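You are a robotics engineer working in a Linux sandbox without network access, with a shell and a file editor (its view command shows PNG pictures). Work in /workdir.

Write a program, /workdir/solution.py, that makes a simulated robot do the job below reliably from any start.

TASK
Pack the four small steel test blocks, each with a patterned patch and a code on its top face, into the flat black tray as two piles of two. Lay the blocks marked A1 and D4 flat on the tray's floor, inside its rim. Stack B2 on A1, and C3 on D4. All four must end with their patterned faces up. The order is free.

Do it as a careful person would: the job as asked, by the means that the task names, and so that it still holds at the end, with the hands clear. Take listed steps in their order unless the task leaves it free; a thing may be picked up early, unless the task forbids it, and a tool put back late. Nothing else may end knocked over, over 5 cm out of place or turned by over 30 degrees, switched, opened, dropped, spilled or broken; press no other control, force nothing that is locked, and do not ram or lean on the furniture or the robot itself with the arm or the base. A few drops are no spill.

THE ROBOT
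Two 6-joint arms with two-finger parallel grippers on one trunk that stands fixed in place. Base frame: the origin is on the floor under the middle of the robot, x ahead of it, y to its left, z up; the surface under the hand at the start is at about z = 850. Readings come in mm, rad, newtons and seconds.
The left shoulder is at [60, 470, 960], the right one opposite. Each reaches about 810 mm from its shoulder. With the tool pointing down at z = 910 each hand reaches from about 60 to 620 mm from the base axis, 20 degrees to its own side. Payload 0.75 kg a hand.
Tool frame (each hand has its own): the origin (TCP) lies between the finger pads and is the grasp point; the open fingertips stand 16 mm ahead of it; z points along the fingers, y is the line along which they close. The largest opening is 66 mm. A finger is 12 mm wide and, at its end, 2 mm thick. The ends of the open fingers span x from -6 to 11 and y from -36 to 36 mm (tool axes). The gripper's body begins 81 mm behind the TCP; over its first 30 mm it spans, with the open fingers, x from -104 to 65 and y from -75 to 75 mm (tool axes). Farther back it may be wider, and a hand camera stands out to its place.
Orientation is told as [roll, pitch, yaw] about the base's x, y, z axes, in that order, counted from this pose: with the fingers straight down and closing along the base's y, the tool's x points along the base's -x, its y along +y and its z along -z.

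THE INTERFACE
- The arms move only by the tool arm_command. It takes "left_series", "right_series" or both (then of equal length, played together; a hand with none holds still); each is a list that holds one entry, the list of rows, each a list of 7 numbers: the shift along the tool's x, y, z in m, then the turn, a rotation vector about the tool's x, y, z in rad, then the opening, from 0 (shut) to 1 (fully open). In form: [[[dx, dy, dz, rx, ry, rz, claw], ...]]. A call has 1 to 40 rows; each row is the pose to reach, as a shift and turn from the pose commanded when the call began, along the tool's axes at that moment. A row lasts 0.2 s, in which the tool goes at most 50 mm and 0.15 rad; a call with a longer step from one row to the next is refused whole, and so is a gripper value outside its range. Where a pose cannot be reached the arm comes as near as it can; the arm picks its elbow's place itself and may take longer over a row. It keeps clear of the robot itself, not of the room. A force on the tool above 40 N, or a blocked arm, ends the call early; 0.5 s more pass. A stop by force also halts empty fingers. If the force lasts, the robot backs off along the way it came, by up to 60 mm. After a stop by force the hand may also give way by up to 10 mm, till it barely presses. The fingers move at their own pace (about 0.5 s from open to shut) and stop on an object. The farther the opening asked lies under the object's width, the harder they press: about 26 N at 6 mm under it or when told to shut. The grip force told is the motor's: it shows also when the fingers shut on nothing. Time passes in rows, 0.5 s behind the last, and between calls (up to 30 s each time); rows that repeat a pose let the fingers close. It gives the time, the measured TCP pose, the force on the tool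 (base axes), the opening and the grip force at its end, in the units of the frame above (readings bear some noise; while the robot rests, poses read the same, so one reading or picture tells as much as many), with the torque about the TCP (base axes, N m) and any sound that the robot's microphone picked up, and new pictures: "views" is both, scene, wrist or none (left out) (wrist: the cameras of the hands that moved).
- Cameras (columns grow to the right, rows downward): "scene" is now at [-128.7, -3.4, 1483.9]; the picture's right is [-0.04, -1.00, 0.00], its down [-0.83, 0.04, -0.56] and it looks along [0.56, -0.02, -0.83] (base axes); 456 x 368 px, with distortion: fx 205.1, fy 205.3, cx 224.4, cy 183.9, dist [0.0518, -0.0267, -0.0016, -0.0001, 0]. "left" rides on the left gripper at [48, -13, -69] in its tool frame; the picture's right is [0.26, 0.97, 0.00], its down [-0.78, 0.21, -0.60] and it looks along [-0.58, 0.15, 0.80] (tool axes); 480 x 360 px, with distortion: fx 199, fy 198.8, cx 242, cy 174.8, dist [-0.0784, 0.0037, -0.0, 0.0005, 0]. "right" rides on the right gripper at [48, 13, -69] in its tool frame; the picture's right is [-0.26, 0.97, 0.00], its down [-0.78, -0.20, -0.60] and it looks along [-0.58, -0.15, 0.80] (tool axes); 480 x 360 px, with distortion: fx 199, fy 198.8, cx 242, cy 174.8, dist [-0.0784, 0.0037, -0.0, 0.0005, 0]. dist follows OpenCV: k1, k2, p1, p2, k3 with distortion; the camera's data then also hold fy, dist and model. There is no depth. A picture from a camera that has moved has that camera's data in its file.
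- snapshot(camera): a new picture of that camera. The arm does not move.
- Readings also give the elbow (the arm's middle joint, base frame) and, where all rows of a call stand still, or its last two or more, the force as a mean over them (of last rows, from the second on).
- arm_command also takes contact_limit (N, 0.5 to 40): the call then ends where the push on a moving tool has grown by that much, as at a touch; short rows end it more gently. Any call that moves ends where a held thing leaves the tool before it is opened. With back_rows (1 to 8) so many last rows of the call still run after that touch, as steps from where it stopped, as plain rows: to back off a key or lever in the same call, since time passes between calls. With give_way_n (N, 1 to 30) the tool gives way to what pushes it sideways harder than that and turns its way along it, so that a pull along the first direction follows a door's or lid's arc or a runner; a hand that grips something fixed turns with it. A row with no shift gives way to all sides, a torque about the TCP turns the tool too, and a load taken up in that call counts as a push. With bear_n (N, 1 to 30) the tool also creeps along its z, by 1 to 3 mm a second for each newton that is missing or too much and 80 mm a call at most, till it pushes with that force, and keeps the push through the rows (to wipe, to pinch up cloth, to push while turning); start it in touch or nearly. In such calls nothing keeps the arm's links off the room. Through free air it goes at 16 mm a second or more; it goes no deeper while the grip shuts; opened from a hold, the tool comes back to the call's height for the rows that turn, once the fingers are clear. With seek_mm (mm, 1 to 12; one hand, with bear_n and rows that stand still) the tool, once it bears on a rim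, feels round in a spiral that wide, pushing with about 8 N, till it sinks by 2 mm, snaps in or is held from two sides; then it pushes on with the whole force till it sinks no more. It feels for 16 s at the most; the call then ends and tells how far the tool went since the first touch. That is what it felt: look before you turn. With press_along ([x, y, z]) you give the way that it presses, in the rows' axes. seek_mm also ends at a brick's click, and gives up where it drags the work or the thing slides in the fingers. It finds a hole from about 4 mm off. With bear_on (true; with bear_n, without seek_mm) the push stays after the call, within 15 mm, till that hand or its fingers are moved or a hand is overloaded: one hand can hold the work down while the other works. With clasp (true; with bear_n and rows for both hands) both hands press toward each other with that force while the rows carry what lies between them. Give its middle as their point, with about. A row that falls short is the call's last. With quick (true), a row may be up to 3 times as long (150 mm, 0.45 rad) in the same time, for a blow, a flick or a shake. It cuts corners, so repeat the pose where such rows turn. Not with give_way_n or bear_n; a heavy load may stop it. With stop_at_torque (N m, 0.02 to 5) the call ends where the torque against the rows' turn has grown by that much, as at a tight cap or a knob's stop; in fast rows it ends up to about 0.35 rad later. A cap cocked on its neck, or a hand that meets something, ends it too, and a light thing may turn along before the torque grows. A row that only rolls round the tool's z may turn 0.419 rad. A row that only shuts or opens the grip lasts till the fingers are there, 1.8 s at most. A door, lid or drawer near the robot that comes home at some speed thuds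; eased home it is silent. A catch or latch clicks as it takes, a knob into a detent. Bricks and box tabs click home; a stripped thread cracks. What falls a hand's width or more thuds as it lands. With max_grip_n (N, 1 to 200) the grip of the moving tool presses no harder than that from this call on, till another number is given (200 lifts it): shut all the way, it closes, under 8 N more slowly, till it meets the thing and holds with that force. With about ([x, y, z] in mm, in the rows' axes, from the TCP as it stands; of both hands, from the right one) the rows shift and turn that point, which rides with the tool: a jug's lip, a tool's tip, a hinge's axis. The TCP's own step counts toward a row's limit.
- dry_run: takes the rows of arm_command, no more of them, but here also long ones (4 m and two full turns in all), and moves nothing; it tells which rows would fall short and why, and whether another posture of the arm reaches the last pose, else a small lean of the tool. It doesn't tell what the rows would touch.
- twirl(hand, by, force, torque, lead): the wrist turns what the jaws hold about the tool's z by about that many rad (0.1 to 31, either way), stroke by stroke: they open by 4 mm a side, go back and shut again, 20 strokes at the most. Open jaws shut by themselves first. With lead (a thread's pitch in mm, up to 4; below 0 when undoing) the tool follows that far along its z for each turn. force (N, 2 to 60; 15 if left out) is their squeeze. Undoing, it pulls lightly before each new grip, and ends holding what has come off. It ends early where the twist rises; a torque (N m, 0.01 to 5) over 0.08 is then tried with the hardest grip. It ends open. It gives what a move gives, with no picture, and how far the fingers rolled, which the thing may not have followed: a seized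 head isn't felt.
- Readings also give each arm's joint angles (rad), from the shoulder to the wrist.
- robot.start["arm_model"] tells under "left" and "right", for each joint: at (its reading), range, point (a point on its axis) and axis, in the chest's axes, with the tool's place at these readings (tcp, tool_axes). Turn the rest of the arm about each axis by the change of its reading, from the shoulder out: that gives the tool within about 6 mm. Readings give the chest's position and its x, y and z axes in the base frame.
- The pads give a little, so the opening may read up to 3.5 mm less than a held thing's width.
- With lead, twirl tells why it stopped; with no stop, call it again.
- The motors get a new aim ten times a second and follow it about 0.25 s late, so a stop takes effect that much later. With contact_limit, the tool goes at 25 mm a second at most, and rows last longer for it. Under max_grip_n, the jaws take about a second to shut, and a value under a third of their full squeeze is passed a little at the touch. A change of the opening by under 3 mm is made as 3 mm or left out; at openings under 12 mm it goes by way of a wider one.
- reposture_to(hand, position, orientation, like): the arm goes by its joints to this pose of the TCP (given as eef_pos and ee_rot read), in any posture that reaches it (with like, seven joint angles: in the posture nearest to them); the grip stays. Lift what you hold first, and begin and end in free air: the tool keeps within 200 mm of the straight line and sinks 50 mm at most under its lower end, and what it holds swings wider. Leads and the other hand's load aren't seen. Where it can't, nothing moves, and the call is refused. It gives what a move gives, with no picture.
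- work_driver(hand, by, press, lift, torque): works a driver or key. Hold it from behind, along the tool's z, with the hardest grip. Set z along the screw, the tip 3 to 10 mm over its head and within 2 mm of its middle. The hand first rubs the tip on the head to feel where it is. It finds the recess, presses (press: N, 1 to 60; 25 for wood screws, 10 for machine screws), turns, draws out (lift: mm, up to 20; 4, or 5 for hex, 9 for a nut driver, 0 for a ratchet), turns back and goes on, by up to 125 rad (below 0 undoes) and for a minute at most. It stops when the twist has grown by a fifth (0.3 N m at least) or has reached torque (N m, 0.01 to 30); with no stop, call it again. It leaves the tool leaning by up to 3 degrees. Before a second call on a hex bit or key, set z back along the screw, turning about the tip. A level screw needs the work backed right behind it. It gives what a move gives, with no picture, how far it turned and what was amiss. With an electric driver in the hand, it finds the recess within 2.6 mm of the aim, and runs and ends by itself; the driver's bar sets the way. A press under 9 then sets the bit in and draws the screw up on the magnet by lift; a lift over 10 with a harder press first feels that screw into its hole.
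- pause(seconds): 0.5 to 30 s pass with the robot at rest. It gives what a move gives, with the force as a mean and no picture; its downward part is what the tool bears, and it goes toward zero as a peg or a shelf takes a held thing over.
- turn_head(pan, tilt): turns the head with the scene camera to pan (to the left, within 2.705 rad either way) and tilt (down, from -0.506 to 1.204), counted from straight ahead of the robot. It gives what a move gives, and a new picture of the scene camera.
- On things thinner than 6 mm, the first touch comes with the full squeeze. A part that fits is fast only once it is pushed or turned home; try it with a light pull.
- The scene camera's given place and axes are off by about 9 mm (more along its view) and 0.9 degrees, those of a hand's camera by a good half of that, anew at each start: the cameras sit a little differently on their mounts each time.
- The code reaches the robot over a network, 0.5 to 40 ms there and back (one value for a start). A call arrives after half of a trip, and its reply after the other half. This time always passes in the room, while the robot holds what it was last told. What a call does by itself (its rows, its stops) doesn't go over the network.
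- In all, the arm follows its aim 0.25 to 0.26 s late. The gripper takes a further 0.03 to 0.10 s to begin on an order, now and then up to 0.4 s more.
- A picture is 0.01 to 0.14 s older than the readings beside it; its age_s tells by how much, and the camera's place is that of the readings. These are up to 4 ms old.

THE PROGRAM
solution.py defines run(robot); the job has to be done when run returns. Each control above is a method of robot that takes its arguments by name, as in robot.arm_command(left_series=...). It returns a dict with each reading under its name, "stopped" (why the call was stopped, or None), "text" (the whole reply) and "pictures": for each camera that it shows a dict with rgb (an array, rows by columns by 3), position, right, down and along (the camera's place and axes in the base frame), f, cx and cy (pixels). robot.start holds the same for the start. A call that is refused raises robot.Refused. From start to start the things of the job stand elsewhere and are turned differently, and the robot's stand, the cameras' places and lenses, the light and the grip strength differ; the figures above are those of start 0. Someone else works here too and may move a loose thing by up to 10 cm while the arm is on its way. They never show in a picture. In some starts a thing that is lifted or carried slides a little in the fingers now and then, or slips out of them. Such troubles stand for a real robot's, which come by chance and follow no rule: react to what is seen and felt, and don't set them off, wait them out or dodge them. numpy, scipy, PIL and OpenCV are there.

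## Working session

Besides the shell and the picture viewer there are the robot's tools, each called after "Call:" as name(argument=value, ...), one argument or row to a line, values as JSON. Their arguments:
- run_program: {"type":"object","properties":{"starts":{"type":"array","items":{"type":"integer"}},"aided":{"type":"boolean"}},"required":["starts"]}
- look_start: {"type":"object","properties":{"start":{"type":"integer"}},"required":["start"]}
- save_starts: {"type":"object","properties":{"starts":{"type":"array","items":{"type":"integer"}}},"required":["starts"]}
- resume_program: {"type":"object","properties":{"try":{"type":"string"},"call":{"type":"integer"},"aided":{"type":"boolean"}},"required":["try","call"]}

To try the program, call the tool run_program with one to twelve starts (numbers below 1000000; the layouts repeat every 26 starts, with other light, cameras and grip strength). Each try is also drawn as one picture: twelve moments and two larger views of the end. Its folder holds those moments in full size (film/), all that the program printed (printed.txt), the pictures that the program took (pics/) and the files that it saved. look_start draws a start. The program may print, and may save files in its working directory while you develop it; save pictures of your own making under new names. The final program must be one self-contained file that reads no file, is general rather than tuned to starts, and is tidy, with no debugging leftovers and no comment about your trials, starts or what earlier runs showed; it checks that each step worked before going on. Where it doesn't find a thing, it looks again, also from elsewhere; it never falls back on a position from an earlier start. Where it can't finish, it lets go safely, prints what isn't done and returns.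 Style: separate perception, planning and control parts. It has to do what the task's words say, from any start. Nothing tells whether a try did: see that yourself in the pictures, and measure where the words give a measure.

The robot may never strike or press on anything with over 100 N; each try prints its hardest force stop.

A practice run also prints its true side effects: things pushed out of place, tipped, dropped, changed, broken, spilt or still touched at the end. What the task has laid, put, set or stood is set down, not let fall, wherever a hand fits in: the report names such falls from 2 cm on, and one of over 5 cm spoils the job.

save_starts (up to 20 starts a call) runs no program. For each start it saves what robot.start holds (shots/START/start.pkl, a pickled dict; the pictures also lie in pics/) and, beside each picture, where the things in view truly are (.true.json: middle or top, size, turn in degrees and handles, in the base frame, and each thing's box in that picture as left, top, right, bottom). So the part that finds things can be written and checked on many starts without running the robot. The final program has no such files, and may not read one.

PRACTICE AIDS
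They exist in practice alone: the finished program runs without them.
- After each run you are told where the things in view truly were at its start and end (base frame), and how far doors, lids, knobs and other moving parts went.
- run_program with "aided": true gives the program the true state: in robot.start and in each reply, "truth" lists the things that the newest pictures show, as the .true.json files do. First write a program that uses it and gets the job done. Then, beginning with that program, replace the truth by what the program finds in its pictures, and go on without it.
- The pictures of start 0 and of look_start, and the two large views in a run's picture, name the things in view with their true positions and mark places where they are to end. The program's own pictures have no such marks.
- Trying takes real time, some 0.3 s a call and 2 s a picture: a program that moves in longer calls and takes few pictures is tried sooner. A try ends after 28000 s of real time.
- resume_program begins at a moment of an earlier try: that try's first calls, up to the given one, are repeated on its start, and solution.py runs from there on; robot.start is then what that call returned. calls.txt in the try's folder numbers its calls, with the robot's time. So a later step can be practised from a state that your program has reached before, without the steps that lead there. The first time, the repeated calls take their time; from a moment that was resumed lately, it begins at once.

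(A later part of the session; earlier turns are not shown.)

View /workdir/view/a.png

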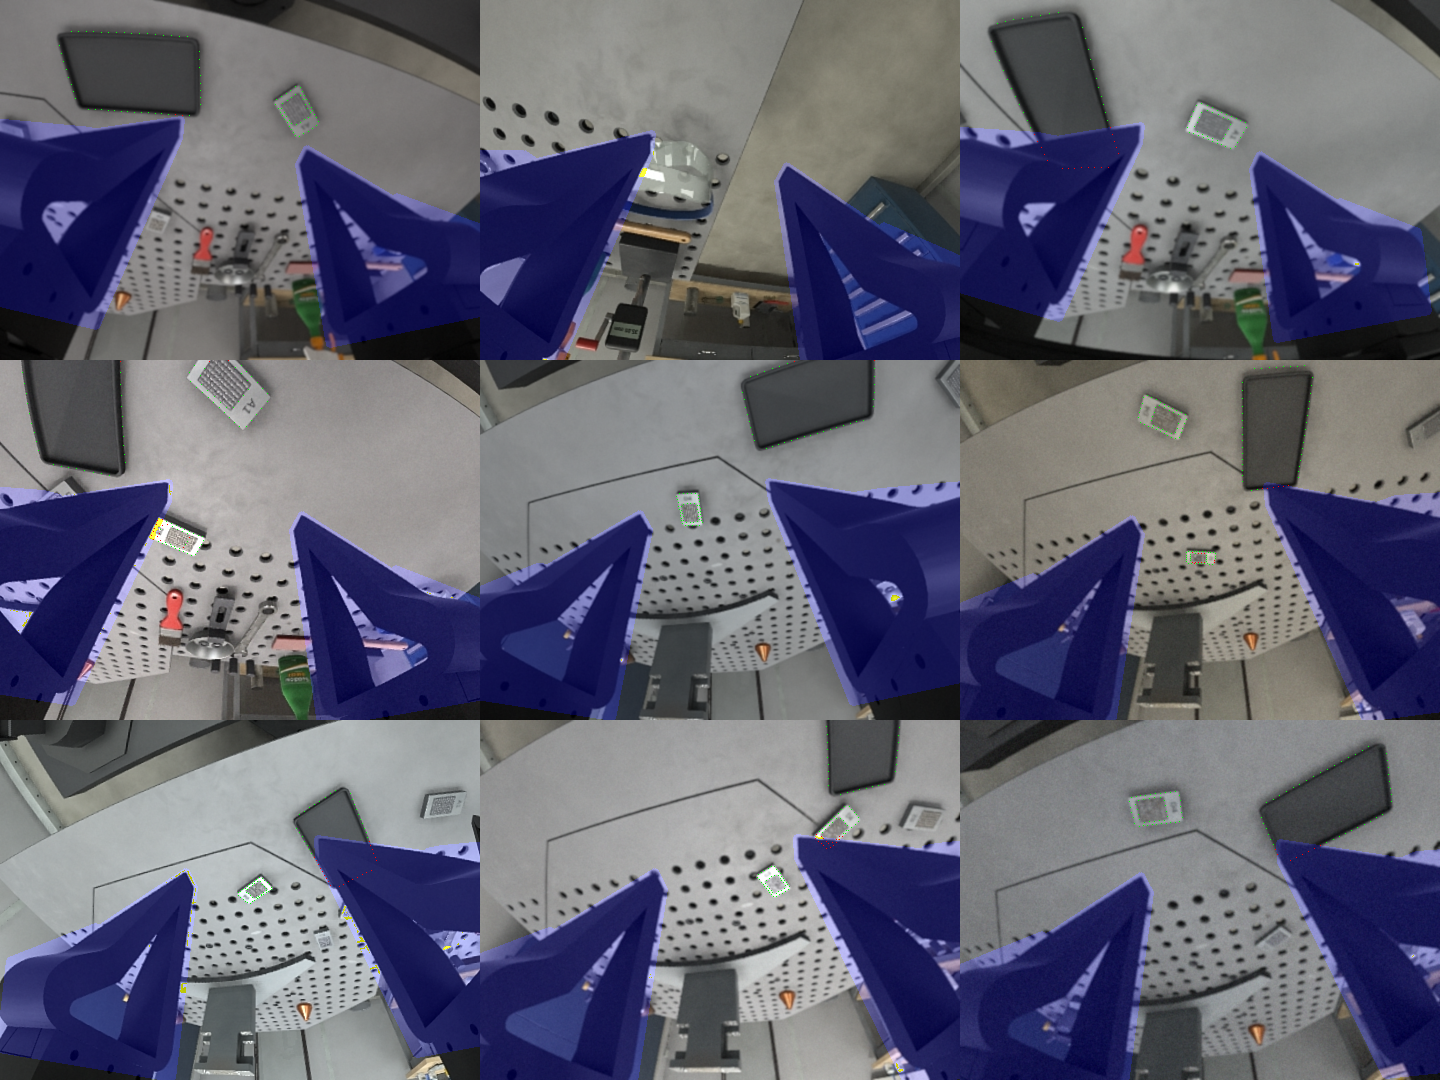

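```bash
cd /workdir; ls; ls src dev runs; cat src/00_head.py
```

```text
dev
kin0.py
mont.py
pics
runs
shots
show.py
solution.py
src
start0
view
dev:
base.py
cam.py
e1.py
e2.py
e3.py
fing.pkl
fr.npy
kin.py
mounts.pkl
obs.pkl
obs2.pkl
p1.py
t1.py
t10.py
t2.py
t3.py
t4.py
t5.py
t6.py
t7.py
t8.py
t9.py

runs:
003_start0
004_start18
004_start2
004_start20
004_start3
004_start4
004_start9
005_start13
005_start6

src:
00_head.py
10_perception.py
"""Packs four coded steel blocks into a tray: A1 and D4 on its floor, B2 on A1 and C3 on D4.

Lengths are in mm and angles in rad. After the geometry come three parts: perception (pictures to
poses), planning (poses to grips and places) and control (moves, checks and the job itself).
"""
from dataclasses import dataclass, field, replace
from itertools import product

import cv2
import numpy as np
from scipy import fft
from scipy.spatial.transform import Rotation

BASES = ("A1", "D4")
STACKED_ON = {"B2": "A1", "C3": "D4"}

TABLE_Z = 850.0
# A block's frame lies in the middle of its top face, with x toward the code.
BLOCK_HALF = np.array([35.0, 20.0])
THICKNESS = {"A1": 14.0, "B2": 16.0, "C3": 15.0, "D4": 17.0, None: 15.5}
PATCH_RISE = 1.5
# The tray's frame lies on the table under its middle, with x along it.
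TRAY_HALF = np.array([90.0, 50.0])
TRAY_INSIDE = np.array([85.0, 45.0])
TRAY_HEIGHT = 14.0
TRAY_FLOOR = 3.0
# The end of a finger, in the tool frame.
TIP_X = (-1.9, 8.6)
TIP_Z = 16.4
FULL_OPENING = 66.0


# ---------------------------------------------------------------------------------- geometry

UP = np.array([0.0, 0.0, 1.0])
FINGERS_DOWN = np.diag([-1.0, 1.0, -1.0])


def unit(v):
    return v / np.linalg.norm(v, axis=-1, keepdims=True)


def turn(vector):
    """The rotation matrix of a rotation vector."""
    return cv2.Rodrigues(np.asarray(vector, float))[0]


def turn_vector(matrix):
    return Rotation.from_matrix(matrix).as_rotvec()


def turn_between(a, b):
    """The smallest rotation that takes the unit vector a to b."""
    axis = np.cross(a, b)
    size = np.linalg.norm(axis)
    return turn(axis / max(size, 1e-9) * np.arctan2(size, a @ b))


def wrap(angle, period=2 * np.pi):
    return (angle + period / 2) % period - period / 2


def heading(vector):
    return np.arctan2(vector[1], vector[0])


def apart(a, b):
    """The level distance between two points."""
    return float(np.hypot(a[0] - b[0], a[1] - b[1]))


@dataclass
class Pose:
    """A frame: the columns of R are its axes, p is its origin."""
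    R: np.ndarray
    p: np.ndarray

    @staticmethod
    def flat(x=0.0, y=0.0, z=0.0, yaw=0.0):
        return Pose(turn(UP * yaw), np.array([x, y, z], float))

    def __matmul__(self, other):
        return Pose(self.R @ other.R, self.R @ other.p + self.p)

    def __call__(self, points):
        return np.asarray(points, float) @ self.R.T + self.p

    def inv(self):
        return Pose(self.R.T, -self.R.T @ self.p)

    def shifted(self, shift):
        return Pose(self.R, self.p + shift)

    def nudged(self, step):
        """Shifted by step[:3] and turned about its origin by step[3:], both along the parent's axes."""
        return Pose(turn(step[3:]) @ self.R, self.p + step[:3])

    def step_to(self, other):
        return np.r_[other.p - self.p, turn_vector(other.R @ self.R.T)]

    def levelled(self):
        return Pose.flat(*self.p, self.yaw)

    @property
    def yaw(self):
        return heading(self.R[:, 0])

    @property
    def tilt(self):
        return np.arccos(np.clip(abs(self.R[2, 2]), 0, 1))


def face_height(code):
    """From a block's underside to the face that bears its code."""
    return THICKNESS[code] - PATCH_RISE


def block_corners(code):
    return np.array(list(product((-35.0, 35.0), (-20.0, 20.0), (-face_height(code), 0.0))))
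```

```bash
cd /workdir; cat src/10_perception.py
```

```text
# -------------------------------------------------------------------------------- perception

class View:
    """A picture, the pose of its camera and the pixels that the hand leaves free."""

    def __init__(self, picture, pose):
        self.lens = picture
        self.gray = cv2.GaussianBlur(picture["rgb"].astype(np.float32).mean(axis=2), (0, 0), 0.7)
        self.pose = pose
        self.free = np.ones(self.gray.shape, np.uint8)

    def pixels(self, points):
        """Projects points; those that the lens cannot show come to lie far outside the picture."""
        local = (points - self.pose.p) @ self.pose.R
        depth = np.maximum(local[..., 2], 1e-3)
        x, y = np.clip(local[..., 0] / depth, -20, 20), np.clip(local[..., 1] / depth, -20, 20)
        k1, k2, p1, p2, k3 = self.lens.get("dist", np.zeros(5))
        r2 = np.minimum(x * x + y * y, 3.0)
        gain = 1 + r2 * (k1 + r2 * (k2 + r2 * k3))
        u = x * gain + 2 * p1 * x * y + p2 * (r2 + 2 * x * x)
        v = y * gain + 2 * p2 * x * y + p1 * (r2 + 2 * y * y)
        focal = np.array([self.lens["f"], self.lens.get("fy", self.lens["f"])])
        return np.stack([u, v], -1) * focal + [self.lens["cx"], self.lens["cy"]]

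    def sample(self, pixels):
        """The grey values at these pixels, and which of them are in free view."""
        grid = pixels.reshape(len(pixels), -1, 2).astype(np.float32)
        values = cv2.remap(self.gray, grid, None, cv2.INTER_LINEAR, borderMode=cv2.BORDER_REPLICATE)
        seen = cv2.remap(self.free, grid, None, cv2.INTER_NEAREST)
        return values.reshape(pixels.shape[:-1]), seen.reshape(pixels.shape[:-1]) > 0

    def plane(self, frame, xs, ys):
        """Samples the frame's x-y plane: rows follow ys, columns xs."""
        x, y = np.meshgrid(xs, ys)
        return self.sample(self.pixels(frame(np.stack([x, y, 0 * x], -1))))

    def cover(self, points, margin=2):
        """Marks the convex hull of these points as hidden."""
        hull = cv2.convexHull(np.round(self.pixels(points)).astype(np.int32))
        cv2.fillConvexPoly(self.free, hull, 0)
        cv2.polylines(self.free, [hull], True, 0, 2 * margin + 1)

    def cover_fingers(self, tool, opening):
        for side, part in product((1, -1), FINGER_PARTS):
            self.cover(tool((part + [0, opening / 2, 0]) * [1, side, 1]))


def camera_pose(picture):
    axes = np.array([picture["right"], picture["down"], picture["along"]], float).T
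    return Pose(Rotation.from_matrix(axes).as_matrix(), np.array(picture["position"], float))


@dataclass
class Outline:
    """Short pieces of straight edges. `bright` points to the brighter side; `either` lets it be the darker."""
    middle: np.ndarray
    half: np.ndarray
    bright: np.ndarray
    edge: np.ndarray
    either: np.ndarray

    @staticmethod
    def of(edges, piece):
        """From edges given as (start, end, direction to the brighter side)."""
        pieces = []
        for number, (start, end, bright) in enumerate(np.array(edges, float)):
            count = max(1, round(np.linalg.norm(end - start) / piece))
            step = (end - start) / count
            pieces += [(start + step * (k + 0.5), step / 2, bright, number, False) for k in range(count)]
        return Outline(*(np.array(column) for column in zip(*pieces)))

    def spots(self):
        return self.middle[:, None] + np.linspace(-0.8, 0.8, 5)[:, None] * self.half[:, None]

    def eye_on_bright_side(self, view, pose):
        return ((pose.inv()(view.pose.p) - self.middle) * self.bright).sum(1) > 0


def rectangle(x0, x1, y0, y1, outward, gap):
    """A rectangle's edges, `gap` short of its corners; brighter outside if outward is 1, inside if -1."""
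    ends = [((x, y0 + gap, 0), (x, y1 - gap, 0), (s * outward, 0, 0)) for x, s in ((x0, -1), (x1, 1))]
    return ends + [((x0 + gap, y, 0), (x1 - gap, y, 0), (0, s * outward, 0)) for y, s in ((y0, -1), (y1, 1))]


BLOCK_OUTLINE = Outline.of(rectangle(-35, 35, -20, 20, -1, 1.5) + rectangle(-26.3, 14.1, -15.3, 15.3, 1, 1.5), 7)
TRAY_OUTLINE = Outline.of(rectangle(-90, 90, -50, 50, 1, 10), 10)
# Two convex parts of a finger as its camera sees them, with y counted outward from the pad.
FINGER_PARTS = (
    np.array([[TIP_X[1], 0, TIP_Z], [TIP_X[0], 0, TIP_Z], [-28, 6, -60], [19.5, 26.5, -40], [18, 3, -30]]),
    np.array([[-28, 6, -60], [15, 26, -22], [22, 12, -32], [24, 3, -45], [24, 40, -42], [0, 60, -60]], float),
)


def block_silhouette(view, pose):
    """The patch stands proud of the face; where a block's side is out of sight, anything may lie behind it."""
    on_patch = BLOCK_OUTLINE.edge >= 4
    facing = BLOCK_OUTLINE.eye_on_bright_side(view, pose)
    rise = on_patch * np.where(facing, 0.5, 1.3)
    return replace(BLOCK_OUTLINE, middle=BLOCK_OUTLINE.middle + rise[:, None] * UP, either=facing & ~on_patch)


def tray_silhouette(view, pose):
    """The tray's outline is its foot where a wall faces the camera, else the top of its rim."""
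    rise = np.where(TRAY_OUTLINE.eye_on_bright_side(view, pose), 3.0, 13.3)
    return replace(TRAY_OUTLINE, middle=TRAY_OUTLINE.middle + rise[:, None] * UP)


def finger_outline(opening):
    edges = []
    for side in (1, -1):
        near, far, back, inner = (np.array([x, side * (opening / 2 + 0.3 + y), z]) for x, y, z in (
            (TIP_X[1], 0, TIP_Z), (TIP_X[0], 0, TIP_Z), (15.9, 17.6, -22), (-17.8, 4.2, -30)))
        for start, end, bright in ((near, back, (1, 0, 0.3)), (far, inner, (0, -side, 0))):
            edges.append((start + 0.06 * (end - start), end, bright))
        edges.append((0.8 * near + 0.2 * far, 0.2 * near + 0.8 * far, (0, -side, 0)))
    return Outline.of(edges, 4)


def edge_normals(view, outline, pose):
    """Where an outline's pieces lie in the picture, and their normals toward the brighter side."""
    middle, spots = view.pixels(pose(outline.middle)), view.pixels(pose(outline.spots()))
    tangent = unit(spots[:, -1] - spots[:, 0] + 1e-9)
    normal = np.stack([tangent[:, 1], -tangent[:, 0]], 1)
    normal *= np.sign(((view.pixels(pose(outline.middle + outline.bright)) - middle) * normal).sum(1))[:, None]
    return middle, spots, normal


def find_edges(view, outline, pose, reach):
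    """For each piece the best edge within `reach` pixels: its place, normal, contrast, and if it is in view."""
    middle, spots, normal = edge_normals(view, outline, pose)
    offsets = np.arange(-reach - 1.5, reach + 1.51, 0.5)
    values, seen = view.sample(spots[:, :, None] + offsets[:, None] * normal[:, None, None])
    profile, seen = values.mean(1), seen.all(1)
    rise = np.where(seen[:, 4:] & seen[:, :-4], profile[:, 4:] - profile[:, :-4], np.nan)
    if reach <= 3:
        rise = np.where(outline.either[:, None] & (rise < 0), -0.4 * rise, rise)
    before, peak, after = rise[:, :-2], rise[:, 1:-1], rise[:, 2:]
    offsets = offsets[3:-3]
    merit = np.sqrt(np.where((peak >= before) & (peak > after) & (peak > 0), peak, 0))
    rows, best = np.arange(len(merit)), (merit * np.exp(-0.5 * (offsets / reach) ** 2)).argmax(1)
    found = merit[rows, best] > 0
    a, b, c = (np.where(found, part[rows, best], fill) for part, fill in ((before, 0), (peak, 1), (after, 0)))
    shift = offsets[best] + 0.25 * (a - c) / (a - 2 * b + c)
    in_view = np.isfinite(peak[:, len(offsets) // 2])
    return middle + shift[:, None] * normal, normal, np.where(found, b, 0), in_view


@dataclass
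class Fit:
    """A pose with, for each piece of its outline, whether it is in view and whether an edge lies there."""
    pose: Pose
    spread: np.ndarray
    in_view: np.ndarray
    matched: np.ndarray
    code: str = None
    legibility: float = 0.0

    @property
    def agreement(self):
        return self.matched.sum() / max(1, self.in_view.sum())

    @property
    def merit(self):
        return self.matched.sum() - 0.5 * (self.in_view & ~self.matched).sum()


def fit_outline(view, outline_at, pose, prior, reaches, least_contrast=3.0):
    """Moves a pose till its outline lies on the picture's edges; prior(pose) gives further residuals."""
    probes = np.diag([0.05] * 3 + [0.001] * 3)
    for reach in reaches:
        outline = outline_at(view, pose)
        target, normal, contrast, in_view = find_edges(view, outline, pose, reach)
        trust = contrast ** 2 / (contrast ** 2 + (2 * least_contrast) ** 2)
        noise = max(0.4, reach / 4)

        def residuals(at):
            return np.r_[((view.pixels(at(outline.middle)) - target) * normal).sum(1) / noise, prior(at)]

        r = residuals(pose)
        slope = np.array([(residuals(pose.nudged(probe)) - r) / probe.max() for probe in probes]).T
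        for _ in range(5):
            weight = np.ones(len(r))
            weight[:len(trust)] = trust / (1 + (r[:len(trust)] / 1.5) ** 2)
            stiffness = slope.T @ (slope * weight[:, None]) + np.diag([1e-3] * 3 + [1.0] * 3)
            pose = pose.nudged(-np.linalg.solve(stiffness, slope.T @ (weight * r)))
            r = residuals(pose)
    matched = in_view & (contrast > least_contrast) & (np.abs(r[:len(trust)]) * noise < 0.8)
    return Fit(pose, np.sqrt(np.diag(np.linalg.inv(stiffness))), in_view, matched)


def resting_prior(view, guess, tilt_doubt, height_doubt):
    """Holds a thing near the tilt and the height of a guess, as far as the camera's pose can be trusted."""
    def drop(pose):
        return pose.R[:, 2] @ (view.pose.p - pose.p)

    def prior(pose):
        return np.r_[pose.R[:, 2] @ guess.R[:, :2] / tilt_doubt, (drop(pose) - drop(guess)) / height_doubt]
    return prior


def match_outline(view, outline, height, centre, span, cell, period, count):
    """Searches a square of a level plane for an outline; gives the best poses, each at another place."""
    xs, ys = (np.arange(c - span, c + span, cell) for c in centre[:2])
    image, seen = view.plane(Pose.flat(z=height), xs, ys)
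    image = np.log(cv2.GaussianBlur(image, (0, 0), 0.7) + 15)
    slope = cv2.Sobel(image, cv2.CV_32F, 1, 0, scale=1 / 8) + 1j * cv2.Sobel(image, cv2.CV_32F, 0, 1, scale=1 / 8)
    slope *= cv2.erode(seen.astype(np.uint8), np.ones((3, 3), np.uint8)) / (np.abs(slope) + 0.025)
    spots = (outline.spots()[..., :2] @ [1, 1j]).ravel() / cell
    bright = np.repeat(outline.bright[:, :2] @ [1, 1j], 5) / len(spots)
    radius = int(np.abs(spots).max() * 1.15) + 2
    size = fft.next_fast_len(len(xs) + radius)
    spectrum = fft.fft2(slope.astype(np.complex64), (size, size))
    trials = list(product((0.9, 1.0, 1.1), np.arange(0, period - 0.01, np.radians(7.5))))
    best, choice = np.full(image.shape, -1.0, np.float32), np.zeros(image.shape, int)
    for number, (scale, yaw) in enumerate(trials):
        placed = np.round(spots * scale * np.exp(1j * yaw))
        kernel = np.zeros((size, size), np.complex64)
        np.add.at(kernel, (placed.imag.astype(int), placed.real.astype(int)), bright * np.exp(1j * yaw))
        score = fft.ifft2(spectrum * fft.fft2(kernel).conj()).real[:len(ys), :len(xs)]
        choice[score > best] = number
        best = np.maximum(best, score)
    poses = []
    while len(poses) < count and best.max() > 0.18:
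        row, column = np.unravel_index(best.argmax(), best.shape)
        scale, yaw = trials[choice[row, column]]
        place = view.pose.p + (np.array([xs[column], ys[row], height]) - view.pose.p) / scale
        poses.append(Pose.flat(*place, yaw))
        cv2.circle(best, (int(column), int(row)), radius // 2, -1.0, -1)
    return poses


def calibrate_mount(picture, mount, opening):
    """Finds the camera's true pose in the tool frame from the outline of the open fingers, or None."""
    view, outline, tool = View(picture, mount), finger_outline(opening), Pose.flat()
    shifts = np.array(list(product(np.arange(-18.0, 18.1, 2.0), repeat=3)))
    normal = edge_normals(view, outline, tool)[2]
    pixels = view.pixels(outline.middle + shifts[:, None])
    outside, inside = (np.log(view.sample(pixels + way * normal)[0] + 8) for way in (4, -4))
    shift = shifts[np.clip(outside - inside, -1, 1).mean(1).argmax()]

    def prior(pose):
        moved = mount.step_to(pose.inv() @ mount)
        return np.r_[moved[:3] / 6, moved[3:] / 0.006]

    fit = fit_outline(view, lambda *_: outline, tool.shifted(shift), prior, (6, 4, 3, 2, 2), 8.0)
    return fit.pose.inv() @ mount if fit.agreement > 0.75 else None


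# The strokes of the codes, in mm from the middle of the lettering.
STROKES = {
    "A1": [[(-6.4, -3.5), (-3.6, 3.5), (-0.8, -3.5)], [(-5.5, -1.5), (-1.7, -1.5)],
           [(2.2, 2.1), (4.2, 3.5), (4.2, -3.5)], [(2.2, -3.5), (6.0, -3.5)]],
    "B2": [[(-6.0, 0.1), (-2.6, 0.1), (-1.2, -0.9), (-1.2, -2.5), (-2.6, -3.5), (-6.0, -3.5), (-6.0, 3.5),
            (-2.9, 3.5), (-1.6, 2.6), (-1.6, 1.2), (-2.6, 0.1)],
           [(1.9, 2.3), (2.9, 3.5), (4.8, 3.5), (5.7, 2.3), (5.3, 0.8), (1.9, -2.7), (1.9, -3.5), (6.0, -3.5)]],
    "C3": [[(-0.9, 2.2), (-2.2, 3.5), (-4.5, 3.5), (-6.1, 1.6), (-6.1, -1.6), (-4.5, -3.5), (-2.2, -3.5), (-0.8, -2.1)],
           [(2.2, 2.4), (3.2, 3.5), (5.0, 3.5), (5.9, 2.0), (4.9, 0.2), (3.8, 0.1), (4.9, 0.0), (6.1, -1.7),
            (5.2, -3.5), (3.0, -3.5), (2.0, -2.3)]],
    "D4": [[(-6.1, -3.5), (-6.1, 3.5), (-3.0, 3.5), (-1.1, 1.6), (-1.1, -1.6), (-3.0, -3.5), (-6.1, -3.5)],
           [(5.0, -3.7), (5.0, 3.5), (4.6, 3.5), (1.4, -1.8), (6.2, -1.8)]],
}
LETTERING = Pose.flat(x=25.3, yaw=-np.pi / 2)
CODE_CELL = 0.25
CODE_XS, CODE_YS = np.arange(-10, 10.1, CODE_CELL), np.arange(-6.5, 6.6, CODE_CELL)


def draw_code(strokes):
    image = np.full((len(CODE_YS), len(CODE_XS)), 255, np.uint8)
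    lines = [np.round((np.array(s) - [CODE_XS[0], CODE_YS[0]]) / CODE_CELL * 16).astype(np.int32) for s in strokes]
    cv2.polylines(image, lines, False, 0, 5, cv2.LINE_AA, 4)
    return image.astype(np.float32)


CODE_IMAGES = {code: draw_code(strokes) for code, strokes in STROKES.items()}


def read_code(view, pose):
    """The code on a block (None where it is not clearly legible) and how well its lettering matches."""
    frame = pose @ LETTERING
    image, seen = view.plane(frame, CODE_XS, CODE_YS)
    if not seen.all():
        return None, 0.0
    origin, right, up = view.pixels(frame([[0, 0, 0], [1, 0, 0], [0, 1, 0]]))
    cells_per_pixel = np.linalg.norm(np.linalg.pinv(np.stack([right - origin, up - origin], 1)), axis=1) / CODE_CELL
    if cells_per_pixel.max() * CODE_CELL > 3.0:
        return None, 0.0

    def detail(picture):
        return picture - cv2.GaussianBlur(picture, (0, 0), 12)

    image, scores = detail(image), {}
    for (code, drawn), blur in product(CODE_IMAGES.items(), (0.9, 1.3, 1.9)):
        wide, high = blur * cells_per_pixel
        pattern = detail(cv2.GaussianBlur(drawn, (0, 0), wide, sigmaY=high))[3:-3, 3:-3]
        scores[code] = max(scores.get(code, -1), cv2.matchTemplate(image, pattern, cv2.TM_CCOEFF_NORMED).max())
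    second, best = sorted(scores, key=scores.get)[-2:]
    clear = scores[best] > 0.75 and 1 - scores[second] > 1.6 * (1 - scores[best]) + 0.04
    return (best if clear else None), float(scores[best])


def is_block(fit):
    on_patch = BLOCK_OUTLINE.edge >= 4
    patch_found = fit.matched[on_patch].sum() >= 0.5 * fit.in_view[on_patch].sum() > 3
    return fit.in_view.mean() >= 0.55 and patch_found and fit.agreement >= (0.55 if fit.code else 0.75)


def fit_block(view, guess, tilt_doubt=0.05, reaches=(5, 3, 2, 2)):
    """Fits a block near a guess and reads its code; None where none lies there."""
    fit = fit_outline(view, block_silhouette, guess, resting_prior(view, guess, tilt_doubt, 15.0), reaches)
    if fit.agreement < 0.5:
        return None
    fit.code, fit.legibility = read_code(view, fit.pose)
    return fit if is_block(fit) else None


def best_fit(fits):
    return max(filter(None, fits), key=lambda fit: fit.merit + 20 * fit.legibility, default=None)


def find_blocks(view, centre, span, tilted=False):
    """All blocks that show in a square of the table, lying level or, if asked for, also leaning."""
    height = TABLE_Z + face_height(None) + 4
    cell = float(np.clip((view.pose.p[2] - height) / 80, 2.0, 3.0))
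    leans = [(0, 0)] + ([(0.28, 0), (-0.28, 0), (0, 0.22), (0, -0.22)] if tilted else [])
    found = []
    for pose in match_outline(view, BLOCK_OUTLINE, height, centre, span, cell, 2 * np.pi, 8):
        guesses = [pose @ Pose(turn([*lean, 0]) @ turn(UP * yaw), np.zeros(3)) for lean in leans for yaw in (0, np.pi)]
        fit = best_fit(fit_block(view, guess, 0.15 if tilted else 0.06) for guess in guesses)
        if fit and all(apart(fit.pose.p, other.pose.p) > 20 for other in found):
            found.append(fit)
    return found


def fit_held_block(view, tool, held):
    """The pose in the tool frame of the block between the fingers, which may have slid or swung; or None."""
    def prior(pose):
        local = tool.inv() @ pose
        return np.r_[local.p[1] / 1.0, local.R[1, 0] / 0.02, local.R[1, 2] / 0.06]

    def attempt(forward, down, swing):
        guess = tool @ held.nudged(np.array([forward, 0, down, 0, swing, 0]))
        fit = fit_outline(view, block_silhouette, guess, prior, (8, 5, 3, 2, 2))
        return fit if fit.in_view.mean() > 0.5 and fit.agreement > 0.6 else None

    fit = attempt(0, 0, 0)
    if not fit or fit.agreement < 0.8:
        fit = best_fit([fit] + [attempt(*slide) for slide in product((-12, -6, 0, 6, 12), (0, 6), (-0.4, -0.2, 0, 0.2, 0.4))])
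    return fit and tool.inv() @ fit.pose


def fit_tray(view, guess, reaches=(10, 6, 4, 2, 2), tilt_doubt=0.03, height_doubt=5.0):
    """Fits the tray near a guess; None unless enough of its outline shows, with a dark floor within."""
    prior = resting_prior(view, guess, tilt_doubt, height_doubt)
    fit = fit_outline(view, tray_silhouette, guess, prior, reaches, 6.0)
    per_edge = np.bincount(TRAY_OUTLINE.edge[fit.matched], minlength=4)
    if fit.agreement < 0.7 or per_edge[:2].max() < 3 or per_edge[2:].max() < 5:
        return None
    outline = tray_silhouette(view, fit.pose)
    inside, outside = (view.sample(view.pixels(fit.pose(outline.middle + way * outline.bright))[fit.matched, None])[0]
                       for way in (-5, 8))
    return fit if np.median(inside / (outside + 1)) < 0.7 else None


def find_tray(view, centre, span):
    guesses = match_outline(view, TRAY_OUTLINE, TABLE_Z + 10, centre, span, 4.0, np.pi, 4)
    fits = (fit_tray(view, Pose.flat(*pose.p[:2], TABLE_Z, pose.yaw), (12, 8, 5, 3, 2, 2), 0.05, 10.0) for pose in guesses)
    return best_fit(fit for fit in fits if fit and fit.in_view.mean() > 0.4)


def is_bare(view, place):
    """False where the picture shows anything but plain table on and around a block's place."""
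    image, seen = view.plane(Pose.flat(*place.p[:2], TABLE_Z, place.yaw), np.arange(-44, 45, 2.0), np.arange(-38, 39, 2.0))
    image = np.log(image + 15)
    rough = np.abs(image - cv2.GaussianBlur(image, (0, 0), 4)) > 0.15
    seen = cv2.erode(seen.astype(np.uint8), np.ones((15, 15), np.uint8)) > 0
    return (rough & seen).sum() <= 0.12 * seen.sum()
```

```bash
cd /workdir; cat dev/base.py; cat dev/kin.py; cat kin0.py; cat dev/t10.py; cat dev/e3.py
```

```text
import numpy as np, cv2, pickle, time
from scipy.spatial.transform import Rotation as Rot
R0=np.diag([-1.,1,-1])
def rpy(r): return Rot.from_euler('xyz',r).as_matrix()@R0
def toolR(yaw,pitch=0,roll=0):
    # pitch>0: fingers lean toward the tool's -x (away from the camera)
    return Rot.from_euler('z',yaw).as_matrix()@Rot.from_euler('y',-pitch).as_matrix()@Rot.from_euler('x',roll).as_matrix()@R0
LOG=[];VERB=False
class Arm:
    def __init__(s,robot,side):
        s.robot=robot;s.side=side;s.read(robot.start);s.pc=s.p.copy();s.Rc=s.R.copy();s.open=1.
    def read(s,r):
        s.r=r;s.p=np.array(r[s.side+'_eef_pos'],float);s.R=rpy(r[s.side+'_ee_rot'])
    def go(s,p,R=None,op=None,step=30,hold=0,tag='',**kw):
        p=np.array(p,float);R=s.Rc if R is None else R
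        if op is not None: s.open=op
        d=s.Rc.T@(p-s.pc);w=Rot.from_matrix(s.Rc.T@R).as_rotvec()
        n=int(max(1,np.ceil(np.linalg.norm(d)/step),np.ceil(np.linalg.norm(w)/0.14)))
        rows=[list(d*k/n/1000)+list(w*k/n)+[s.open] for k in range(1,n+1)]
        rows+=[rows[-1]]*hold
        r=s.robot.arm_command(**{s.side+'_series':[[[float(x) for x in q] for q in rows]]},**kw)
        s.pc=p;s.Rc=R;s.read(r)
        if VERB: print(tag,s.side,'t',r['time_s'],'cmd',p.round(1),'err',(s.p-p).round(1),'rot',np.degrees(Rot.from_matrix(s.R@R.T).as_rotvec()).round(1),'F',r[s.side+'_force'],'w',r[s.side+'_width'],r[s.side+'_grasp_force'],r['stopped'])
        LOG.append((tag,s.side,p,R,r))
        return r
def dump(): pickle.dump(LOG,open('log.pkl','wb'))
def blocks(truth):
    if isinstance(truth,dict): truth=truth['things']
    return {{14:'A1',15:'C3',16:'B2',17:'D4'}[int(t['size'][2])]:t for t in truth if t['name'].startswith('clad') and 'centre' in t}
class Kin:
    def __init__(s,start,side):
        m=start['arm_model'][side];k=[0,1,3,4,5,6]
        s.at=np.array(m['at'])[k];s.rng=np.array(m['range'])[k];s.pt=np.array(m['point'])[k]+np.array(start['chest position']);s.ax=np.array(m['axis'])[k]
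        s.ax/=np.linalg.norm(s.ax,axis=1)[:,None]
        s.tcp=np.array(m['tcp'])+np.array(start['chest position']);s.R=Rot.from_matrix(np.array(m['tool_axes']).T).as_matrix()
    def fk(s,q):
        R=np.eye(3);t=np.zeros(3);J=[]
        for a,p,d in zip(s.ax,s.pt,q-s.at):
            J.append((R@a,R@p+t))
            Q=cv2.Rodrigues(a*d)[0];t=t+R@(p-Q@p);R=R@Q
        p=R@s.tcp+t
        return p,R@s.R,np.array([np.r_[np.cross(a,p-o),a] for a,o in J]).T
    def ik(s,p,R,q):
        q=np.array(q,float)
        for i in range(60):
            a,B,J=s.fk(q);e=np.r_[p-a,200*Rot.from_matrix(R@B.T).as_rotvec()];J[3:]*=200
            if np.linalg.norm(e)<0.01: break
            d=np.linalg.solve(J.T@J+25*np.eye(6),J.T@e);q=q+d*min(1,0.3/np.abs(d).max())
        return q,np.linalg.norm(e)
import json,pickle,numpy as np
def layout(s):
    th={}
    for c in ['scene','left','right']:
        for t in json.load(open(f'shots/{s}/pics/000_{c}.true.json'))['things']:
            if 'centre' in t: th[(t['name'],tuple(t['centre']))]=t
    B={ {14:'A1',15:'C3',16:'B2',17:'D4'}[int(t['size'][2])]:t for k,t in th.items() if k[0].startswith('clad')}
    T=[t for k,t in th.items() if k[0]=='nozzle tray'][0]
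    return B,T
S={'L':np.array([60,470,960.]),'R':np.array([60,-470,960.])}
def need(p,yaw,arm,roll=0,lim=598):
    u=np.array([np.cos(yaw),np.sin(yaw),0]);v=np.array([-u[1],u[0],0])
    for th in range(0,61):
        for sg in (1,-1):
          for sr in (1,-1):
            t=np.radians(th*sg); r=np.radians(roll*sr)
            z=np.sin(t)*u+np.cos(t)*(np.sin(r)*v-np.cos(r)*np.array([0,0,1]))
            W=np.array([p[0],p[1],866])-200*z
            if np.linalg.norm(W-S[arm])<lim: return th
    return None
if __name__=='__main__':
  for s in range(26):
    B,T=layout(s)
    o=f"{s:2d} tray R{np.hypot(*(np.array(T['centre'])-S['R'])[:2]):4.0f} L{np.hypot(*(np.array(T['centre'])-S['L'])[:2]):4.0f} |"
    for k in ['A1','B2','C3','D4']:
        t=B[k];p=np.array(t['centre']);y=np.radians(t['yaw'])
        d=(p-S['R'])[:2]; al=abs((np.degrees(np.arctan2(d[1],d[0])-y)+90)%180-90)
        f=lambda x:'--' if x is None else f'{x:2d}'
        o+=f" {k} r{np.hypot(*d):4.0f} a{al:3.0f} R{f(need(p,y,'R'))}/{f(need(p,y,'R',8))} L{f(need(p,y,'L'))}/{f(need(p,y,'L',8))} |"
    print(o)
import sys,glob,pickle,time;sys.path.insert(0,'dev');sys.path.insert(0,'.')
exec(open('src/00_head.py').read());exec(open('src/10_perception.py').read())
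from base import rpy,blocks
from mont import mont
np.set_printoptions(precision=1,suppress=True,linewidth=170)
M=pickle.load(open('dev/mounts.pkl','rb'));errs=[];ims=[];t0=time.time();n=0;stat=[]
for s in range(26):
    st=pickle.load(open(f'shots/{s}/start.pkl','rb'))
    for side in('left','right'):
        tool=Pose(rpy(st[side+'_ee_rot']),np.array(st[side+'_eef_pos']));pic=st['pictures'][side]
        m=calibrate_mount(pic,tool.inv()@camera_pose(pic),st[side+'_width'])
        if m is None: print('no cal',s,side);m=Pose(*M[s,side])
        errs.append(m.step_to(Pose(*M[s,side])))
        v=View(pic,tool@m);v.cover_fingers(tool,st[side+'_width'])
        import json
        tr=blocks(json.load(open(f'shots/{s}/pics/000_scene.true.json')));tr.update(blocks(json.load(open(f'shots/{s}/pics/000_{side}.true.json'))))
        F=find_blocks(v,v.pose.p+[180,0,0],280);T=find_tray(v,v.pose.p+[100,0,0],330)
        for f in F:
            k=min(tr,key=lambda k:apart(tr[k]['centre'],f.pose.p));d=apart(tr[k]['centre'],f.pose.p)
            stat.append((s,side[0],k,f.code,round(f.legibility,2),round(f.agreement,2),round(d),round(np.linalg.norm(f.pose.p-v.pose.p)),round(np.degrees(wrap(f.pose.yaw+np.pi-np.radians(tr[k]['yaw']))))))
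        seen=[k for k in tr if v.sample(v.pixels(Pose.flat(*tr[k]['centre'][:2],865,np.radians(tr[k]['yaw']))(block_corners(k)))[:,None])[1].all()]
        miss=[k for k in seen if not any(apart(tr[k]['centre'],f.pose.p)<40 for f in F)]
        if miss: print('miss',s,side,[(k,round(np.linalg.norm(tr[k]['centre']-v.pose.p))) for k in miss])
        im=pic['rgb'][...,::-1].copy();im[v.free==0,0]+=60
        for f,O in [(f,block_silhouette(v,f.pose)) for f in F]+([(T,tray_silhouette(v,T.pose))] if T else []):
            for u,mm in zip(v.pixels(f.pose(O.middle)),f.matched): cv2.circle(im,tuple(np.round(u).astype(int)),0,(0,255,0) if mm else (0,0,255),-1)
        ims.append(im)
print(time.time()-t0,np.abs(errs).max(0)[:3],np.std(errs,0)[:3])
print(len(stat),sum(x[3]==x[2] for x in stat),'read');print([x for x in stat if x[3]!=x[2] or x[6]>30 or abs(x[8])>12])
mont(ims[0:18:2][:4]+ims[1:18:2][:5],3,'view/a.png')
def run(robot):
    global VERB
    L=Arm(robot,'left');A=Arm(robot,'right');LOG.append(('start','',None,None,robot.start))
    L.go([330,330,1060],toolR(0))
    def pattern(tag,z):
        for r,az in[(300,0.3),(440,0.6),(560,0.9)]:
            u=np.array([np.cos(az),np.sin(az),0]);v=np.array([-u[1],u[0],0]);c=np.array([60,-470,z])+r*u;Z=np.array([0,0,1.])
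            A.go(c+40*Z,toolR(az),tag=tag)
            for d in[20*Z,0*Z,10*Z,20*Z,40*Z,40*Z+20*u,40*Z-20*u,40*Z-20*u+30*v,40*Z-20*u,0*Z]: A.go(c+d,step=20,tag=tag)
    pattern('free',940)
    for k in range(2):
        b=blocks(robot.snapshot(camera='scene')['truth'])['D4'];p=np.array(b['centre'],float);y=np.radians(b['yaw']);y=(y-0.3+np.pi/2)%np.pi-np.pi/2+0.3
        p[2]=900;A.go(p+[0,0,40],toolR(y));A.go(p)
    VERB=True
    for z in(885,876,872):
        p[2]=z;A.go(A.pc+p-A.p,tag='down',step=10)
    A.go(A.pc,op=0,hold=4,views='wrist',tag='shut')
    A.go(A.pc+[0,0,40],step=10,views='wrist',tag='lift')
    A.go(A.pc+[0,0,40],step=10,tag='lift')
    VERB=False
    pattern('load',945)
    VERB=True
    A.go(p+[0,0,60],toolR(y),views='wrist',tag='back')
    for z in(885,877,873,871,869,867,865):
        p[2]=z;A.go(A.pc+(p-A.p if z>875 else [0,0,-3]),tag='set',step=10)
    A.go(A.pc,op=0.85,hold=3,views='wrist',tag='open')
    A.go(A.pc+[0,0,60],views='wrist',tag='up')
    dump()
```

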